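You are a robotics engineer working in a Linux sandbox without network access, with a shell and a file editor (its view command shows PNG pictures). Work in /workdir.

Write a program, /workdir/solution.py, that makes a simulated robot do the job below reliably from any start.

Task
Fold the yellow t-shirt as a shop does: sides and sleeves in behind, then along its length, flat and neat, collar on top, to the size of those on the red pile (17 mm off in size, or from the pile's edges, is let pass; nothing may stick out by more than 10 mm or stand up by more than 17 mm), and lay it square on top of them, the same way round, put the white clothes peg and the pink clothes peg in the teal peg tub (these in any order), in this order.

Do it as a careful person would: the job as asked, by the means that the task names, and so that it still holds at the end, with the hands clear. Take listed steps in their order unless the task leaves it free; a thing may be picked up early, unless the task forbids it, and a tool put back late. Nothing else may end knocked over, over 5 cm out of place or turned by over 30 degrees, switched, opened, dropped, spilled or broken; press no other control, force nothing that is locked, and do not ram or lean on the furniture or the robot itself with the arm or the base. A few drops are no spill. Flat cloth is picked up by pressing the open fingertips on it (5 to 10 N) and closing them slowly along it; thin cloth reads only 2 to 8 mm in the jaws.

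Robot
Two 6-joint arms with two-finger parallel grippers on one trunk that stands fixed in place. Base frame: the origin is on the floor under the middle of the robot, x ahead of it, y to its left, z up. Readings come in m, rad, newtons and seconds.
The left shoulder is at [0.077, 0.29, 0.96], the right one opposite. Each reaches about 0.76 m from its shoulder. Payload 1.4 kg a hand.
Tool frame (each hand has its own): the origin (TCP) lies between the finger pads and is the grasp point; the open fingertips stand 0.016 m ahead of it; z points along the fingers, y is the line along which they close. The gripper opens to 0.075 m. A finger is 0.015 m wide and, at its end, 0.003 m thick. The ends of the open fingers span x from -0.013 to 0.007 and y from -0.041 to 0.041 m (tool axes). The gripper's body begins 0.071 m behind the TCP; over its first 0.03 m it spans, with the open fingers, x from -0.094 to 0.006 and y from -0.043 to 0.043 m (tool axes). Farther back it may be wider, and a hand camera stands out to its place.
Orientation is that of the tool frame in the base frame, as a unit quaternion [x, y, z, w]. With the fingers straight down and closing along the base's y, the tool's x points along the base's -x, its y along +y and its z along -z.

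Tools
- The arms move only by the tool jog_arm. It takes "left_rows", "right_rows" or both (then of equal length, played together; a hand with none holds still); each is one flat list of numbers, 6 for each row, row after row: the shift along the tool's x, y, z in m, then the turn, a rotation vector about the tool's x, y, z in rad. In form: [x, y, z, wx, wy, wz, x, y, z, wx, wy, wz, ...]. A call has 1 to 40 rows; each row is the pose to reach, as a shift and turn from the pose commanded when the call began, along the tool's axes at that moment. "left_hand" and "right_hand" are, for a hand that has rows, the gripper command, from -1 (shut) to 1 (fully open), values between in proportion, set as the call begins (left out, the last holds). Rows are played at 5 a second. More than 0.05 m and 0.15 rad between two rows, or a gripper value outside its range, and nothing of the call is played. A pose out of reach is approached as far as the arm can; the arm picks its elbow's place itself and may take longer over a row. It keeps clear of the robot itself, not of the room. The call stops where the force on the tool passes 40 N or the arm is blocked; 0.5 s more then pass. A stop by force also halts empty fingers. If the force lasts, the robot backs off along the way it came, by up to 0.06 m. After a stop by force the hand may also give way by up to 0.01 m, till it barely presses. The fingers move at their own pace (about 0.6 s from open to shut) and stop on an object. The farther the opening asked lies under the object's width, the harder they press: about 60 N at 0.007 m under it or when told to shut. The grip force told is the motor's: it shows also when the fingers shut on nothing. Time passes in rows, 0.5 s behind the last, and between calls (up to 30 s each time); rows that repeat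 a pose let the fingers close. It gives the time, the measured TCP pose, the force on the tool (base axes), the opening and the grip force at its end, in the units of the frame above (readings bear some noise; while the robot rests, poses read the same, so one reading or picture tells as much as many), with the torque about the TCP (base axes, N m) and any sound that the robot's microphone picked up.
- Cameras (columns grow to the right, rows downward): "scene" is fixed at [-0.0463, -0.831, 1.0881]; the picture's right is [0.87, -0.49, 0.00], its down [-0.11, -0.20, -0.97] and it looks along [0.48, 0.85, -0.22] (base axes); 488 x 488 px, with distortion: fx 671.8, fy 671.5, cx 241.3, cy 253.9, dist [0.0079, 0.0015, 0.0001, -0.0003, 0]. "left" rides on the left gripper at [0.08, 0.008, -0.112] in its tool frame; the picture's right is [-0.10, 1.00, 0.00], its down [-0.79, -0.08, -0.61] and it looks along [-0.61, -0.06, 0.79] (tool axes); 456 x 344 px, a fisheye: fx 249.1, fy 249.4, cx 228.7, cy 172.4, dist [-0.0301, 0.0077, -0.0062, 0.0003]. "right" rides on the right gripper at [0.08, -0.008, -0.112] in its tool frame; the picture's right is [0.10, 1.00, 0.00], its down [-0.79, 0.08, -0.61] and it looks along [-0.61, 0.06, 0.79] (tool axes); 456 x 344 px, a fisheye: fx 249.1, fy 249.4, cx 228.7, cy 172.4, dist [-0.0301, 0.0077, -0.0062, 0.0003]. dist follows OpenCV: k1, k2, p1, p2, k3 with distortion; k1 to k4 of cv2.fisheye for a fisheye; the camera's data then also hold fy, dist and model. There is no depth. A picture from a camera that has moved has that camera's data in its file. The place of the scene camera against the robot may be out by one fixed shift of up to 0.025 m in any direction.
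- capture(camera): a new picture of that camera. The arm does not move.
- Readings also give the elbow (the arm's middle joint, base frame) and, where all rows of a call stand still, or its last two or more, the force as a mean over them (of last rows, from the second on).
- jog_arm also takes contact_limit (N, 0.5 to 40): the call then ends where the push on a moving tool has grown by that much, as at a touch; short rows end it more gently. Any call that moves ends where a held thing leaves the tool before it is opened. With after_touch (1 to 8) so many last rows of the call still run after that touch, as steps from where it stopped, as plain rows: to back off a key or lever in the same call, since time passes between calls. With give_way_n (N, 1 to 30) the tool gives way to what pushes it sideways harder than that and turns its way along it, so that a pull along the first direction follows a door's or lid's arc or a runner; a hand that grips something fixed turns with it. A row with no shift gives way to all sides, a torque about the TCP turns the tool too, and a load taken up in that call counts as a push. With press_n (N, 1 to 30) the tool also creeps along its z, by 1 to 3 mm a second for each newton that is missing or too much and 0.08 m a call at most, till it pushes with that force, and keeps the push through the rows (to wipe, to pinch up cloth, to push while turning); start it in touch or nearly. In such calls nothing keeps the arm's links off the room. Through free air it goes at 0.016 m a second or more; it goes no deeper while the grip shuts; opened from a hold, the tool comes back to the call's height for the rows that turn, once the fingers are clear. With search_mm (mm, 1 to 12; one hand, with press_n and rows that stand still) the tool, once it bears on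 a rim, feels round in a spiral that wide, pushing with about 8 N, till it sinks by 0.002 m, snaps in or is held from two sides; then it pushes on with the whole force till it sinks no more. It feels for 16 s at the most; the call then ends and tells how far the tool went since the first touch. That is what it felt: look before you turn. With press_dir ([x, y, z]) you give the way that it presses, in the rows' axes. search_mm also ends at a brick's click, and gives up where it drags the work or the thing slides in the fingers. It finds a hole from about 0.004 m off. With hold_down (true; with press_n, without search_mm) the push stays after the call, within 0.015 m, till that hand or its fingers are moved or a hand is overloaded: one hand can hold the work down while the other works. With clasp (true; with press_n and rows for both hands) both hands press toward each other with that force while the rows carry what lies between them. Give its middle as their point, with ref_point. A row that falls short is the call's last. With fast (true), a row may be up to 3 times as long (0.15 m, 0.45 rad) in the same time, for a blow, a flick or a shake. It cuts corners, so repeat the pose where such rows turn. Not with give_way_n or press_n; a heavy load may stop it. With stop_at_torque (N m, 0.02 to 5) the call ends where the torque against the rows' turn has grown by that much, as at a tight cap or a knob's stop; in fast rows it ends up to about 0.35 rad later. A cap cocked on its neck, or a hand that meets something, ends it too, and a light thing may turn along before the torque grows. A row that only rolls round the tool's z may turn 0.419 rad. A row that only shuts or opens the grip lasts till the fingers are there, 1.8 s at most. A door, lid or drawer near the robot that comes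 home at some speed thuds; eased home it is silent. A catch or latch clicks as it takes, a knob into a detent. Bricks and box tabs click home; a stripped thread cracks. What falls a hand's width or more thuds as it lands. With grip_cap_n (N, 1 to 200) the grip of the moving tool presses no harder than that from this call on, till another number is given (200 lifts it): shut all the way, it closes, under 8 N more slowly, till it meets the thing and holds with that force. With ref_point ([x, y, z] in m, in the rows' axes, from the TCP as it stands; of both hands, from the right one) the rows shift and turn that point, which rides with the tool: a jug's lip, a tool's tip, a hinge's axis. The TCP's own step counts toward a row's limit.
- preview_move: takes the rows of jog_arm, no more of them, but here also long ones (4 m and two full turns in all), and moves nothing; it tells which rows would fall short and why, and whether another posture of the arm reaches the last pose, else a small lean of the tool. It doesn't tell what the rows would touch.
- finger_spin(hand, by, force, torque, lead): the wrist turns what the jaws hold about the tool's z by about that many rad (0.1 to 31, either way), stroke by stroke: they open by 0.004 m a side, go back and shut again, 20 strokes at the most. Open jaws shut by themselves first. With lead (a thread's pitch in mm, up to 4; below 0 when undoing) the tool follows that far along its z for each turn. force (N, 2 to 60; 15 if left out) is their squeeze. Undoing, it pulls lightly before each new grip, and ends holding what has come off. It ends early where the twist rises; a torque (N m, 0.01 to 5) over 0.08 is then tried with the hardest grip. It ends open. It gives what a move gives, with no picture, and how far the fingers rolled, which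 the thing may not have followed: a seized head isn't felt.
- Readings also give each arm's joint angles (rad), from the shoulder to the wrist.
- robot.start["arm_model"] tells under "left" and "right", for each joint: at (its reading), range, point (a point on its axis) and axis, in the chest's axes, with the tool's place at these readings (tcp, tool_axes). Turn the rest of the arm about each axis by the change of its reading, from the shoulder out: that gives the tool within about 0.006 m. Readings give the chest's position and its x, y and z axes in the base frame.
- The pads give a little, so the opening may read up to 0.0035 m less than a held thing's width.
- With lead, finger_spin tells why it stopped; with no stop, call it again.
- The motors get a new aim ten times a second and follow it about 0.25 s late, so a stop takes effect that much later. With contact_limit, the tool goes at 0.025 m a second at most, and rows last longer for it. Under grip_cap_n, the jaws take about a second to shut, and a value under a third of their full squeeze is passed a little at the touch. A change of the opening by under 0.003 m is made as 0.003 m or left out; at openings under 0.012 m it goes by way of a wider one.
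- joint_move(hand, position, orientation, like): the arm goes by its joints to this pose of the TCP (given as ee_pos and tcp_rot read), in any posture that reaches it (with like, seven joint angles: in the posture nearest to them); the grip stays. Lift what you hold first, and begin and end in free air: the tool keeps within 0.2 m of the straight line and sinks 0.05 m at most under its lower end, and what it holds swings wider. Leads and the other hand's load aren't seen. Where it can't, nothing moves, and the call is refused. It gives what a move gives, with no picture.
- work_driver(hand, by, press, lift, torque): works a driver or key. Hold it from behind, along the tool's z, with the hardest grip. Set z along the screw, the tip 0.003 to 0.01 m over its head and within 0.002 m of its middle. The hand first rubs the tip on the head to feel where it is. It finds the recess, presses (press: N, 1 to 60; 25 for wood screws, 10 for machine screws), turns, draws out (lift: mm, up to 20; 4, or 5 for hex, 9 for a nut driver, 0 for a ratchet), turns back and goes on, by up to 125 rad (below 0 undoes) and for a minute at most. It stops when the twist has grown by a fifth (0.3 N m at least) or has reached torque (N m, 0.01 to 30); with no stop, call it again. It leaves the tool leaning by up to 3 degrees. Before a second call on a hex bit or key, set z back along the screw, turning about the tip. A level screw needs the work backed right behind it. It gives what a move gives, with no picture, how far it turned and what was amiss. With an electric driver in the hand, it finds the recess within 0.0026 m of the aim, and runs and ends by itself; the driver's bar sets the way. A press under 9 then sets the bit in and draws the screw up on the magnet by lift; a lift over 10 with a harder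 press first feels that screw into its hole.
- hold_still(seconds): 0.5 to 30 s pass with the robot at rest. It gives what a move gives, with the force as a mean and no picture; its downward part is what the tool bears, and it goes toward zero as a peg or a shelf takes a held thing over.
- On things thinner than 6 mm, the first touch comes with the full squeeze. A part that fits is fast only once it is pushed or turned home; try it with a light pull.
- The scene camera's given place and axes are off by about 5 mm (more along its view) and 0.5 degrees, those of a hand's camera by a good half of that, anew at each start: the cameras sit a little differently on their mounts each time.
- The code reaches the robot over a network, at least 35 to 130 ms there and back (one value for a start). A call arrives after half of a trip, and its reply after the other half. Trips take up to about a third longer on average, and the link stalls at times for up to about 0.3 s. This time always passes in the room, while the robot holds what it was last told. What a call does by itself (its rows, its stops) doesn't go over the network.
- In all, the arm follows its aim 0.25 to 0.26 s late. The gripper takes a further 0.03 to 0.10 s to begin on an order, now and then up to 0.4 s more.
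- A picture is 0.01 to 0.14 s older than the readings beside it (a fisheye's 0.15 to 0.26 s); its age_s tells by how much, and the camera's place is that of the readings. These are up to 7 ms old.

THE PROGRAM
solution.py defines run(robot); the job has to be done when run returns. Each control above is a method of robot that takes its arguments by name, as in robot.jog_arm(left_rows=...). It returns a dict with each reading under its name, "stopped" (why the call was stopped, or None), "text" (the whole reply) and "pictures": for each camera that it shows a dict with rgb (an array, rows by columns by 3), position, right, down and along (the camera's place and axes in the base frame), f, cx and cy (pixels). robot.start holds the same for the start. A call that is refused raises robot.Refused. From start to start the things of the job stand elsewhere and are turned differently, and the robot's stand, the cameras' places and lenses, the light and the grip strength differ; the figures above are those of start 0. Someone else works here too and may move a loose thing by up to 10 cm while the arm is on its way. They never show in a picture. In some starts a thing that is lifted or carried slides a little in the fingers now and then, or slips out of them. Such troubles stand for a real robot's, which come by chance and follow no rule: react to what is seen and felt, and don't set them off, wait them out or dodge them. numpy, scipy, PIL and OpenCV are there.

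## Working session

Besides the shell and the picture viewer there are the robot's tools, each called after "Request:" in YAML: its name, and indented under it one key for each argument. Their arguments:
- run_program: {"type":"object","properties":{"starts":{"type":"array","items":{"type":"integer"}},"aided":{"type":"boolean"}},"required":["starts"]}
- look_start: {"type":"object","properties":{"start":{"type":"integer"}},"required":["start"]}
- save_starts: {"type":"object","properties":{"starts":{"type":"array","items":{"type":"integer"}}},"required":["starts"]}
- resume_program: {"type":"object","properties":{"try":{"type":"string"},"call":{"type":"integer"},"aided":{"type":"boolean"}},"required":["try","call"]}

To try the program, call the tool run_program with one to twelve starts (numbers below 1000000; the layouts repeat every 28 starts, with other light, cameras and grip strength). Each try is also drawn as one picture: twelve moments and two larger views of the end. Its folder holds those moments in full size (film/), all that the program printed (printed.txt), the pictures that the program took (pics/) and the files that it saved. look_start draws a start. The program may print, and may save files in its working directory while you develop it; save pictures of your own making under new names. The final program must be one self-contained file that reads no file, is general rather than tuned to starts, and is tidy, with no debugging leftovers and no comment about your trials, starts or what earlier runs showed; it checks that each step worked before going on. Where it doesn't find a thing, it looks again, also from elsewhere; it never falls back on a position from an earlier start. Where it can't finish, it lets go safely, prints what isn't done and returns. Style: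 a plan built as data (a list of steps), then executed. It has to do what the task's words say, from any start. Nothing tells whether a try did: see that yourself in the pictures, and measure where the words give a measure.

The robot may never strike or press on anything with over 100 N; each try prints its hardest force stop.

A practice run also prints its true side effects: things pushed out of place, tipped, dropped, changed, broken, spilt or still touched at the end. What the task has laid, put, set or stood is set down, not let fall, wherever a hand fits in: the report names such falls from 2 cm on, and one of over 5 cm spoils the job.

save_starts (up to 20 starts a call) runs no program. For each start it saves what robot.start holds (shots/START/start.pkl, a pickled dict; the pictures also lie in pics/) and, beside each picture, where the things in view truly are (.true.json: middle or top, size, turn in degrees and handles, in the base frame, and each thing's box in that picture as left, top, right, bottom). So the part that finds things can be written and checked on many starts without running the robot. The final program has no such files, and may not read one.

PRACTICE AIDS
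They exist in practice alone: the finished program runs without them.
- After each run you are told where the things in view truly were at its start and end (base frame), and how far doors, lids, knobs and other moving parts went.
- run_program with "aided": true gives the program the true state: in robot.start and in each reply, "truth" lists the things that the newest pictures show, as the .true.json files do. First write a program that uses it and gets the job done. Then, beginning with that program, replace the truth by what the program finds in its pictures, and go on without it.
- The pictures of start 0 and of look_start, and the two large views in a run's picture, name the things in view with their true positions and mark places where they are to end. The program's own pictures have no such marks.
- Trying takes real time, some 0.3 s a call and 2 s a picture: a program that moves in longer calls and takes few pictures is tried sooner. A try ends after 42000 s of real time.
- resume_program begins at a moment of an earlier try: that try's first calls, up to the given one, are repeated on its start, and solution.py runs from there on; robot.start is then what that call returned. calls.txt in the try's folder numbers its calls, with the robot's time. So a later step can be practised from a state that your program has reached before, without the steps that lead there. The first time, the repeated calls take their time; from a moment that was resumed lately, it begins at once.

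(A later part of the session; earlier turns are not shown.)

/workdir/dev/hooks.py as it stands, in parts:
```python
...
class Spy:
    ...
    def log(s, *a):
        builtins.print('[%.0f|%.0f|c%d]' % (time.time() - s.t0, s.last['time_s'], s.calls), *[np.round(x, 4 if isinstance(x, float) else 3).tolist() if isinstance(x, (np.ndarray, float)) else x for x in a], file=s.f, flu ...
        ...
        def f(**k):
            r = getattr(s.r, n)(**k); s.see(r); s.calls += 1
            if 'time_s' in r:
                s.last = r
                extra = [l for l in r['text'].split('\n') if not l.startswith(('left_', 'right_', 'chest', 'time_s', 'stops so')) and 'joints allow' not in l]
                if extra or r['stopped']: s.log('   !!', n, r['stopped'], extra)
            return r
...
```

Request:
run_program:
  starts: [0,29,3,32,8,40,19,48,21,52,25,54]
  aided: true

```text
start 0: the program ran to its end; ended at 362 s after 221 calls; force stops 0; side effects: none; picture: runs/031_start0/film.png
truly, at the start (base frame, m): yellow t-shirt middle [0.548, 0.274, 0.766], its own corners (two of the hem, then the upper outer ends) [[0.567, 0.274, 0.741], [0.516, 0.317, 0.741], [0.483, 0.344, 0.745], [0.635, 0.227, 0.741]], the middle of its top edge [0.51, 0.383, 0.741], 24% lying open; white clothes peg middle [0.462, 0.08, 0.748], turned -107.0 degrees; teal peg tub top [0.381, -0.232, 0.744], turned -80.0 degrees; pink clothes peg middle [0.395, -0.083, 0.748], turned -3.0 degrees; teal peg tub middle [0.381, -0.232, 0.76], turned -80.0 degrees; folded red t-shirt middle [0.592, -0.113, 0.771], turned -83.0 degrees; folded red t-shirt middle [0.592, -0.105, 0.75], turned -85.0 degrees
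truly, at the end (base frame, m): yellow t-shirt middle [0.581, 0.243, 0.745], its own corners (two of the hem, then the upper outer ends) [[0.541, 0.28, 0.75], [0.646, 0.509, 0.742], [0.348, 0.328, 0.744], [0.716, 0.013, 0.75]], the middle of its top edge [0.476, 0.097, 0.742], 76% lying open; white clothes peg middle [0.616, -0.284, 0.748], turned -143.0 degrees; teal peg tub top [0.381, -0.232, 0.744], turned -80.0 degrees; pink clothes peg middle [0.51, -0.282, 0.748], turned 35.0 degrees; teal peg tub middle [0.381, -0.232, 0.76], turned -80.0 degrees
truly, parts that move: top dark chest of drawers dark drawer slides from 0 (shut) to 313 (open) mm: 0 at the start, 0 to 0 on the way, 0 at the end

start 29: the program ran to its end; ended at 369 s after 232 calls; force stops 0; side effects: none; picture: runs/031_start29/film.png
truly, at the start (base frame, m): yellow t-shirt middle [0.54, 0.334, 0.766], its own corners (two of the hem, then the upper outer ends) [[0.558, 0.327, 0.741], [0.524, 0.385, 0.741], [0.503, 0.421, 0.745], [0.606, 0.26, 0.741]], the middle of its top edge [0.541, 0.449, 0.741], 24% lying open; white clothes peg middle [0.339, 0.044, 0.748], turned 112.0 degrees; teal peg tub top [0.342, -0.218, 0.744], turned -83.0 degrees; pink clothes peg middle [0.394, -0.064, 0.748], turned 43.0 degrees; teal peg tub middle [0.342, -0.218, 0.76], turned -83.0 degrees
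truly, at the end (base frame, m): yellow t-shirt middle [0.381, 0.272, 0.749], its own corners (two of the hem, then the upper outer ends) [[0.371, 0.491, 0.754], [0.492, 0.47, 0.76], [0.35, 0.147, 0.767], [0.401, 0.154, 0.747]], the middle of its top edge [0.385, 0.086, 0.742], 50% lying open; white clothes peg middle [0.451, -0.216, 0.748], turned 136.0 degrees; teal peg tub top [0.342, -0.218, 0.744], turned -83.0 degrees; pink clothes peg middle [0.55, -0.237, 0.748], turned -51.0 degrees; teal peg tub middle [0.342, -0.218, 0.76], turned -83.0 degrees
truly, parts that move: top dark chest of drawers dark drawer slides from 0 (shut) to 313 (open) mm: 0 at the start, 0 to 0 on the way, 0 at the end

start 3: the program ran to its end; ended at 346 s after 217 calls; force stops 0; side effects: none; picture: runs/031_start3/film.png
truly, at the start (base frame, m): yellow t-shirt middle [0.596, 0.038, 0.766], its own corners (two of the hem, then the upper outer ends) [[0.612, 0.028, 0.741], [0.588, 0.091, 0.741], [0.572, 0.13, 0.745], [0.649, -0.045, 0.741]], the middle of its top edge [0.614, 0.151, 0.741], 24% lying open; white clothes peg middle [0.333, -0.132, 0.748], turned 33.0 degrees; teal peg tub top [0.374, -0.352, 0.744], turned -104.0 degrees; pink clothes peg middle [0.379, -0.244, 0.748], turned 145.0 degrees; teal peg tub middle [0.374, -0.352, 0.76], turned -104.0 degrees; folded red t-shirt middle [0.599, -0.29, 0.771], turned -81.0 degrees; folded red t-shirt middle [0.598, -0.281, 0.75], turned -84.0 degrees
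truly, at the end (base frame, m): yellow t-shirt middle [0.589, 0.077, 0.747], its own corners (two of the hem, then the upper outer ends) [[0.429, -0.12, 0.76], [0.371, 0.161, 0.742], [0.637, 0.328, 0.751], [0.712, -0.115, 0.757]], the middle of its top edge [0.728, 0.105, 0.742], 77% lying open; white clothes peg middle [0.595, -0.442, 0.748], turned -36.0 degrees; teal peg tub top [0.374, -0.352, 0.744], turned -104.0 degrees; pink clothes peg middle [0.451, -0.439, 0.748], turned -160.0 degrees; brass oil cup middle [0.37, 0.575, 0.758], turned 180.0 degrees; teal peg tub middle [0.374, -0.352, 0.76], turned -104.0 degrees; brass oil cup middle [0.37, 0.647, 0.758], turned 180.0 degrees
truly, parts that move: top dark chest of drawers dark drawer slides from 0 (shut) to 313 (open) mm: 0 at the start, 0 to 0 on the way, 0 at the end

start 32: the program ran to its end; ended at 387 s after 244 calls; force stops 0; side effects: none; picture: runs/031_start32/film.png
truly, at the start (base frame, m): yellow t-shirt middle [0.471, 0.214, 0.766], its own corners (two of the hem, then the upper outer ends) [[0.49, 0.211, 0.741], [0.446, 0.262, 0.741], [0.418, 0.293, 0.745], [0.549, 0.154, 0.741]], the middle of its top edge [0.45, 0.328, 0.741], 24% lying open; white clothes peg middle [0.412, 0.062, 0.748], turned -171.0 degrees; teal peg tub top [0.358, -0.208, 0.744], turned -90.0 degrees; pink clothes peg middle [0.349, -0.091, 0.748], turned -65.0 degrees; teal peg tub middle [0.358, -0.208, 0.76], turned -90.0 degrees; folded red t-shirt middle [0.608, -0.126, 0.771], turned -90.0 degrees; folded red t-shirt middle [0.606, -0.123, 0.75], turned -93.0 degrees
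truly, at the end (base frame, m): yellow t-shirt middle [0.388, 0.245, 0.748], its own corners (two of the hem, then the upper outer ends) [[0.365, 0.459, 0.747], [0.488, 0.465, 0.753], [0.353, 0.131, 0.755], [0.398, 0.115, 0.746]], the middle of its top edge [0.392, 0.052, 0.742], 53% lying open; white clothes peg middle [0.443, -0.246, 0.748], turned 149.0 degrees; teal peg tub top [0.358, -0.208, 0.744], turned -90.0 degrees; pink clothes peg middle [0.444, -0.179, 0.748], turned -54.0 degrees
truly, parts that move: top dark chest of drawers dark drawer slides from 0 (shut) to 313 (open) mm: 0 at the start, 0 to 0 on the way, 0 at the end

start 8: the program ran to its end; ended at 372 s after 232 calls; force stops 0; side effects: none; picture: runs/031_start8/film.png
truly, at the start (base frame, m): yellow t-shirt middle [0.507, 0.295, 0.766], its own corners (two of the hem, then the upper outer ends) [[0.521, 0.283, 0.741], [0.511, 0.349, 0.741], [0.504, 0.39, 0.745], [0.541, 0.203, 0.741]], the middle of its top edge [0.549, 0.402, 0.741], 24% lying open; white clothes peg middle [0.318, 0.006, 0.748], turned -90.0 degrees; teal peg tub top [0.337, -0.217, 0.744], turned -102.0 degrees; pink clothes peg middle [0.44, 0.005, 0.748], turned -2.0 degrees; teal peg tub middle [0.337, -0.217, 0.76], turned -102.0 degrees; folded red t-shirt middle [0.567, -0.151, 0.771], turned -90.0 degrees; folded red t-shirt middle [0.565, -0.149, 0.75], turned -93.0 degrees
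truly, at the end (base frame, m): yellow t-shirt middle [0.437, 0.2, 0.746], its own corners (two of the hem, then the upper outer ends) [[0.362, 0.436, 0.764], [0.59, 0.4, 0.742], [0.63, 0.063, 0.741], [0.406, 0.096, 0.751]], the middle of its top edge [0.385, 0.014, 0.742], 78% lying open; white clothes peg middle [0.407, -0.253, 0.748], turned 148.0 degrees; teal peg tub top [0.337, -0.217, 0.744], turned -102.0 degrees; pink clothes peg middle [0.398, -0.14, 0.748], turned -55.0 degrees
truly, parts that move: top dark chest of drawers dark drawer slides from 0 (shut) to 313 (open) mm: 0 at the start, 0 to 0 on the way, 0 at the end

start 40: the program ran to its end; ended at 350 s after 223 calls; force stops 0; side effects: none; picture: runs/031_start40/film.png
truly, at the start (base frame, m): yellow t-shirt middle [0.492, 0.261, 0.766], its own corners (two of the hem, then the upper outer ends) [[0.511, 0.261, 0.741], [0.46, 0.304, 0.741], [0.427, 0.33, 0.745], [0.579, 0.214, 0.741]], the middle of its top edge [0.453, 0.369, 0.741], 24% lying open; white clothes peg middle [0.396, 0.067, 0.748], turned 21.0 degrees; teal peg tub top [0.37, -0.201, 0.744], turned -126.0 degrees; pink clothes peg middle [0.365, -0.018, 0.748], turned -23.0 degrees; teal peg tub middle [0.37, -0.201, 0.76], turned -126.0 degrees; folded red t-shirt middle [0.626, -0.048, 0.771], turned -96.0 degrees; folded red t-shirt middle [0.624, -0.05, 0.75], turned -99.0 degrees
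truly, at the end (base frame, m): yellow t-shirt middle [0.365, 0.299, 0.748], its own corners (two of the hem, then the upper outer ends) [[0.354, 0.517, 0.747], [0.452, 0.513, 0.757], [0.333, 0.19, 0.774], [0.394, 0.169, 0.748]], the middle of its top edge [0.351, 0.106, 0.742], 53% lying open; white clothes peg middle [0.565, -0.218, 0.748], turned 37.0 degrees; teal peg tub top [0.37, -0.201, 0.744], turned -126.0 degrees; pink clothes peg middle [0.654, -0.231, 0.748], turned 13.0 degrees; teal peg tub middle [0.37, -0.201, 0.76], turned -126.0 degrees
truly, parts that move: top dark chest of drawers dark drawer slides from 0 (shut) to 313 (open) mm: 0 at the start, 0 to 0 on the way, 0 at the end

start 19: the program ran to its end; ended at 366 s after 223 calls; force stops 0; side effects: none; picture: runs/031_start19/film.png
truly, at the start (base frame, m): yellow t-shirt middle [0.507, 0.124, 0.766], its own corners (two of the hem, then the upper outer ends) [[0.524, 0.114, 0.741], [0.5, 0.177, 0.741], [0.484, 0.216, 0.745], [0.56, 0.04, 0.741]], the middle of its top edge [0.526, 0.237, 0.741], 24% lying open; white clothes peg middle [0.449, -0.034, 0.748], turned -68.0 degrees; teal peg tub top [0.391, -0.316, 0.744], turned -99.0 degrees; pink clothes peg middle [0.413, -0.115, 0.748], turned -11.0 degrees; teal peg tub middle [0.391, -0.316, 0.76], turned -99.0 degrees
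truly, at the end (base frame, m): yellow t-shirt middle [0.606, 0.134, 0.745], its own corners (two of the hem, then the upper outer ends) [[0.445, -0.05, 0.75], [0.42, 0.244, 0.741], [0.674, 0.381, 0.756], [0.686, -0.081, 0.754]], the middle of its top edge [0.578, 0.146, 0.75], 69% lying open; white clothes peg middle [0.468, -0.348, 0.748], turned -133.0 degrees; teal peg tub top [0.391, -0.316, 0.744], turned -99.0 degrees; pink clothes peg middle [0.681, -0.351, 0.748], turned -12.0 degrees; teal peg tub middle [0.391, -0.316, 0.76], turned -99.0 degrees
truly, parts that move: top dark chest of drawers dark drawer slides from 0 (shut) to 313 (open) mm: 0 at the start, 0 to 0 on the way, 0 at the end

start 48: the program ran to its end; ended at 354 s after 224 calls; force stops 0; side effects: none; picture: runs/031_start48/film.png
truly, at the start (base frame, m): yellow t-shirt middle [0.534, 0.133, 0.766], its own corners (two of the hem, then the upper outer ends) [[0.553, 0.13, 0.741], [0.506, 0.179, 0.741], [0.477, 0.209, 0.745], [0.615, 0.076, 0.741]], the middle of its top edge [0.507, 0.245, 0.741], 24% lying open; white clothes peg middle [0.283, -0.176, 0.748], turned 86.0 degrees; teal peg tub top [0.327, -0.292, 0.744], turned 103.0 degrees; pink clothes peg middle [0.372, -0.088, 0.748], turned -104.0 degrees; teal peg tub middle [0.327, -0.292, 0.76], turned 103.0 degrees; folded red t-shirt middle [0.58, -0.114, 0.771], turned -61.0 degrees; folded red t-shirt middle [0.576, -0.116, 0.75], turned -64.0 degrees
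truly, at the end (base frame, m): yellow t-shirt middle [0.44, 0.135, 0.753], its own corners (two of the hem, then the upper outer ends) [[0.556, 0.157, 0.747], [0.533, 0.049, 0.742], [0.411, 0.112, 0.749], [0.469, 0.097, 0.765]], the middle of its top edge [0.514, 0.087, 0.759], 30% lying open; white clothes peg middle [0.283, -0.176, 0.748], turned 86.0 degrees; teal peg tub top [0.327, -0.292, 0.744], turned 103.0 degrees; pink clothes peg middle [0.593, -0.315, 0.748], turned -144.0 degrees; teal peg tub middle [0.327, -0.292, 0.76], turned 103.0 degrees
truly, parts that move: top dark chest of drawers dark drawer slides from 0 (shut) to 313 (open) mm: 0 at the start, 0 to 0 on the way, 0 at the end

start 21: the program ran to its end; ended at 340 s after 206 calls; force stops 0; side effects: none; picture: runs/031_start21/film.png
truly, at the start (base frame, m): yellow t-shirt middle [0.456, 0.114, 0.766], its own corners (two of the hem, then the upper outer ends) [[0.471, 0.102, 0.741], [0.458, 0.168, 0.741], [0.45, 0.209, 0.745], [0.494, 0.023, 0.741]], the middle of its top edge [0.495, 0.223, 0.741], 24% lying open; white clothes peg middle [0.365, -0.126, 0.748], turned -116.0 degrees; teal peg tub top [0.35, -0.314, 0.744], turned -94.0 degrees; pink clothes peg middle [0.339, -0.209, 0.748], turned 16.0 degrees; teal peg tub middle [0.35, -0.314, 0.76], turned -94.0 degrees; folded red t-shirt middle [0.566, -0.133, 0.771], turned -61.0 degrees; folded red t-shirt middle [0.563, -0.135, 0.75], turned -63.0 degrees
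truly, at the end (base frame, m): yellow t-shirt middle [0.432, 0.076, 0.756], its own corners (two of the hem, then the upper outer ends) [[0.484, 0.088, 0.746], [0.479, 0.302, 0.742], [0.48, 0.169, 0.747], [0.324, -0.066, 0.754]], the middle of its top edge [0.505, 0.0, 0.742], 38% lying open; white clothes peg middle [0.622, -0.313, 0.748], turned 142.0 degrees; teal peg tub top [0.35, -0.314, 0.744], turned -94.0 degrees; pink clothes peg middle [0.339, -0.209, 0.748], turned 16.0 degrees; teal peg tub middle [0.35, -0.314, 0.76], turned -94.0 degrees
truly, parts that move: top dark chest of drawers dark drawer slides from 0 (shut) to 313 (open) mm: 0 at the start, 0 to 0 on the way, 0 at the end

start 52: the program ran to its end; ended at 355 s after 229 calls; force stops 0; side effects: none; picture: runs/031_start52/film.png
truly, at the start (base frame, m): yellow t-shirt middle [0.603, 0.07, 0.766], its own corners (two of the hem, then the upper outer ends) [[0.622, 0.071, 0.741], [0.568, 0.11, 0.741], [0.533, 0.134, 0.745], [0.693, 0.029, 0.741]], the middle of its top edge [0.556, 0.175, 0.741], 24% lying open; white clothes peg middle [0.494, -0.101, 0.748], turned -68.0 degrees; teal peg tub top [0.454, -0.288, 0.744], turned -66.0 degrees; pink clothes peg middle [0.418, -0.145, 0.748], turned 150.0 degrees; teal peg tub middle [0.454, -0.288, 0.76], turned -66.0 degrees; folded red t-shirt middle [0.678, -0.182, 0.771], turned -100.0 degrees; folded red t-shirt middle [0.676, -0.183, 0.75], turned -103.0 degrees
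truly, at the end (base frame, m): yellow t-shirt middle [0.42, 0.215, 0.754], its own corners (two of the hem, then the upper outer ends) [[0.395, 0.345, 0.747], [0.525, 0.31, 0.741], [0.434, 0.172, 0.747], [0.456, 0.227, 0.767]], the middle of its top edge [0.454, 0.276, 0.75], 32% lying open; white clothes peg middle [0.575, -0.366, 0.748], turned -145.0 degrees; teal peg tub top [0.454, -0.288, 0.744], turned -66.0 degrees; pink clothes peg middle [0.383, -0.382, 0.748], turned 147.0 degrees; brass oil cup middle [0.42, 0.625, 0.758], turned 180.0 degrees; teal peg tub middle [0.454, -0.288, 0.76], turned -66.0 degrees

start 25: the program ran to its end; ended at 337 s after 209 calls; force stops 0; side effects: none; picture: runs/031_start25/film.png
truly, at the start (base frame, m): yellow t-shirt middle [0.54, 0.303, 0.766], its own corners (two of the hem, then the upper outer ends) [[0.555, 0.291, 0.741], [0.54, 0.356, 0.741], [0.529, 0.397, 0.745], [0.582, 0.213, 0.741]], the middle of its top edge [0.573, 0.413, 0.741], 24% lying open; white clothes peg middle [0.323, 0.061, 0.748], turned 61.0 degrees; teal peg tub top [0.387, -0.203, 0.744], turned -97.0 degrees; pink clothes peg middle [0.355, -0.1, 0.748], turned 172.0 degrees; teal peg tub middle [0.387, -0.203, 0.76], turned -97.0 degrees; folded red t-shirt middle [0.592, -0.079, 0.771], turned -84.0 degrees; folded red t-shirt middle [0.593, -0.072, 0.75], turned -87.0 degrees
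truly, at the end (base frame, m): yellow t-shirt middle [0.439, 0.245, 0.745], its own corners (two of the hem, then the upper outer ends) [[0.338, 0.479, 0.747], [0.574, 0.453, 0.742], [0.663, 0.117, 0.743], [0.357, 0.148, 0.747]], the middle of its top edge [0.409, 0.05, 0.742], 81% lying open; white clothes peg middle [0.625, -0.233, 0.748], turned 34.0 degrees; teal peg tub top [0.387, -0.203, 0.744], turned -97.0 degrees; pink clothes peg middle [0.355, -0.1, 0.748], turned 172.0 degrees
truly, parts that move: top dark chest of drawers dark drawer slides from 0 (shut) to 313 (open) mm: 0 at the start, 0 to 0 on the way, 0 at the end

start 54: the program ran to its end; ended at 357 s after 234 calls; force stops 0; side effects: none; picture: runs/031_start54/film.png
truly, at the start (base frame, m): yellow t-shirt middle [0.621, 0.062, 0.766], its own corners (two of the hem, then the upper outer ends) [[0.64, 0.064, 0.741], [0.585, 0.101, 0.741], [0.55, 0.125, 0.745], [0.712, 0.024, 0.741]], the middle of its top edge [0.572, 0.166, 0.741], 24% lying open; white clothes peg middle [0.368, -0.093, 0.748], turned 87.0 degrees; teal peg tub top [0.43, -0.31, 0.744], turned -90.0 degrees; pink clothes peg middle [0.438, -0.194, 0.748], turned -164.0 degrees; teal peg tub middle [0.43, -0.31, 0.76], turned -90.0 degrees; folded red t-shirt middle [0.644, -0.289, 0.771], turned -78.0 degrees; folded red t-shirt middle [0.644, -0.28, 0.75], turned -81.0 degrees
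truly, at the end (base frame, m): yellow t-shirt middle [0.447, -0.017, 0.756], its own corners (two of the hem, then the upper outer ends) [[0.489, 0.132, 0.742], [0.485, 0.117, 0.742], [0.578, -0.068, 0.741], [0.371, 0.008, 0.778]], the middle of its top edge [0.45, -0.149, 0.764], 44% lying open; white clothes peg middle [0.366, -0.397, 0.749], turned 95.0 degrees; teal peg tub top [0.43, -0.31, 0.744], turned -90.0 degrees; pink clothes peg middle [0.484, -0.395, 0.748], turned -111.0 degrees; teal peg tub middle [0.43, -0.31, 0.76], turned -90.0 degrees; brass oil cup middle [0.42, 0.625, 0.758], turned 180.0 degrees
```

```bash
cd /workdir && cat > dev/rows.py <<'E'
# rows.py run size [first last] [starts..]: one row of looks per start
import sys,glob,cv2,numpy as np,re
run,sz=sys.argv[1],int(sys.argv[2]); a,b=(int(x) for x in (sys.argv[3:5] or (0,99))); only=sys.argv[5:]
R=sorted(glob.glob('/workdir/runs/%s_*'%run),key=lambda f:int(f.split('start')[-1])); rows=[]
for r in R:
    if only and r.split('start')[-1] not in only: continue
    rows.append([cv2.resize(cv2.imread(f),(sz,sz),interpolation=cv2.INTER_AREA) for f in sorted(glob.glob(r+'/look*.png'))[a:b]])
rows=[r for r in rows if r]; n=max(map(len,rows)); cv2.imwrite('/workdir/pics/tmp.png',np.vstack([np.hstack(r+[0*r[0]]*(n-len(r))) for r in rows]))
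E
cat > dev/st.sh <<'E'
#!/bin/bash
# one line per start of a run
cd /workdir; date; for r in $(ls -d runs/$1_* | sort -V); do echo "${r#*start}: $(grep -oP '\] look \d+ \K\S+' $r/log.txt | tr '\n' ' ')| $(grep -E 'PRINT|CRASH|Error' $r/log.txt | grep -v 'Not done' | cut -d' ' -f3- | cut -c1-90 | tr '\n' ';') stops $(grep -c '!!' $r/log.txt) $(tail -n1 $r/log.txt | cut -d' ' -f1)"; done
E
bash dev/st.sh 031; python3 dev/rows.py 031 200 0 9 0 3 8 19 21 25
```

```text
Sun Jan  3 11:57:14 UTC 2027
0: spread any end end ends end ends end | spread the shirt: the shirt could not be spread out; stops 0 [1401|362|c221]
3: spread any end ends any end ends end | spread the shirt: the shirt could not be spread out; stops 0 [1338|346|c217]
8: spread any end ends side side side side | spread the shirt: the shirt could not be spread out; stops 0 [1232|372|c232]
19: spread any end ends end ends end end | spread the shirt: the shirt could not be spread out; stops 0 [1365|366|c223]
21: spread any end ends end ends side any | spread the shirt: the shirt could not be spread out; stops 0 [1338|340|c206]
25: spread any end ends end ends end ends | spread the shirt: the shirt could not be spread out; stops 0 [1361|337|c209]
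29: spread any end ends side side first_side second_side | fold in the second side: the second side is not folded neatly; stops 0 [1226|369|c232]
32: spread any end ends end ends side side first_side | fold in the second side: the fingers did not get hold of the shirt; stops 0 [1387|387|c244]
40: spread any end ends side side first_side | fold in the second side: the fingers did not get hold of the shirt; stops 0 [1098|350|c223]
48: spread any end ends side side first_side second_side length bring_near | bring it near the pile: the folded shirt is not of the pile's size; stops 0 [1370|354|c224]
52: spread any end ends side side first_side second_side | fold it along its length: the shirt slipped out of the fingers; stops 8 [1247|355|c229]
54: spread any end ends any end ends any | spread the shirt: the shirt could not be spread out; stops 1 [1247|357|c234]
```

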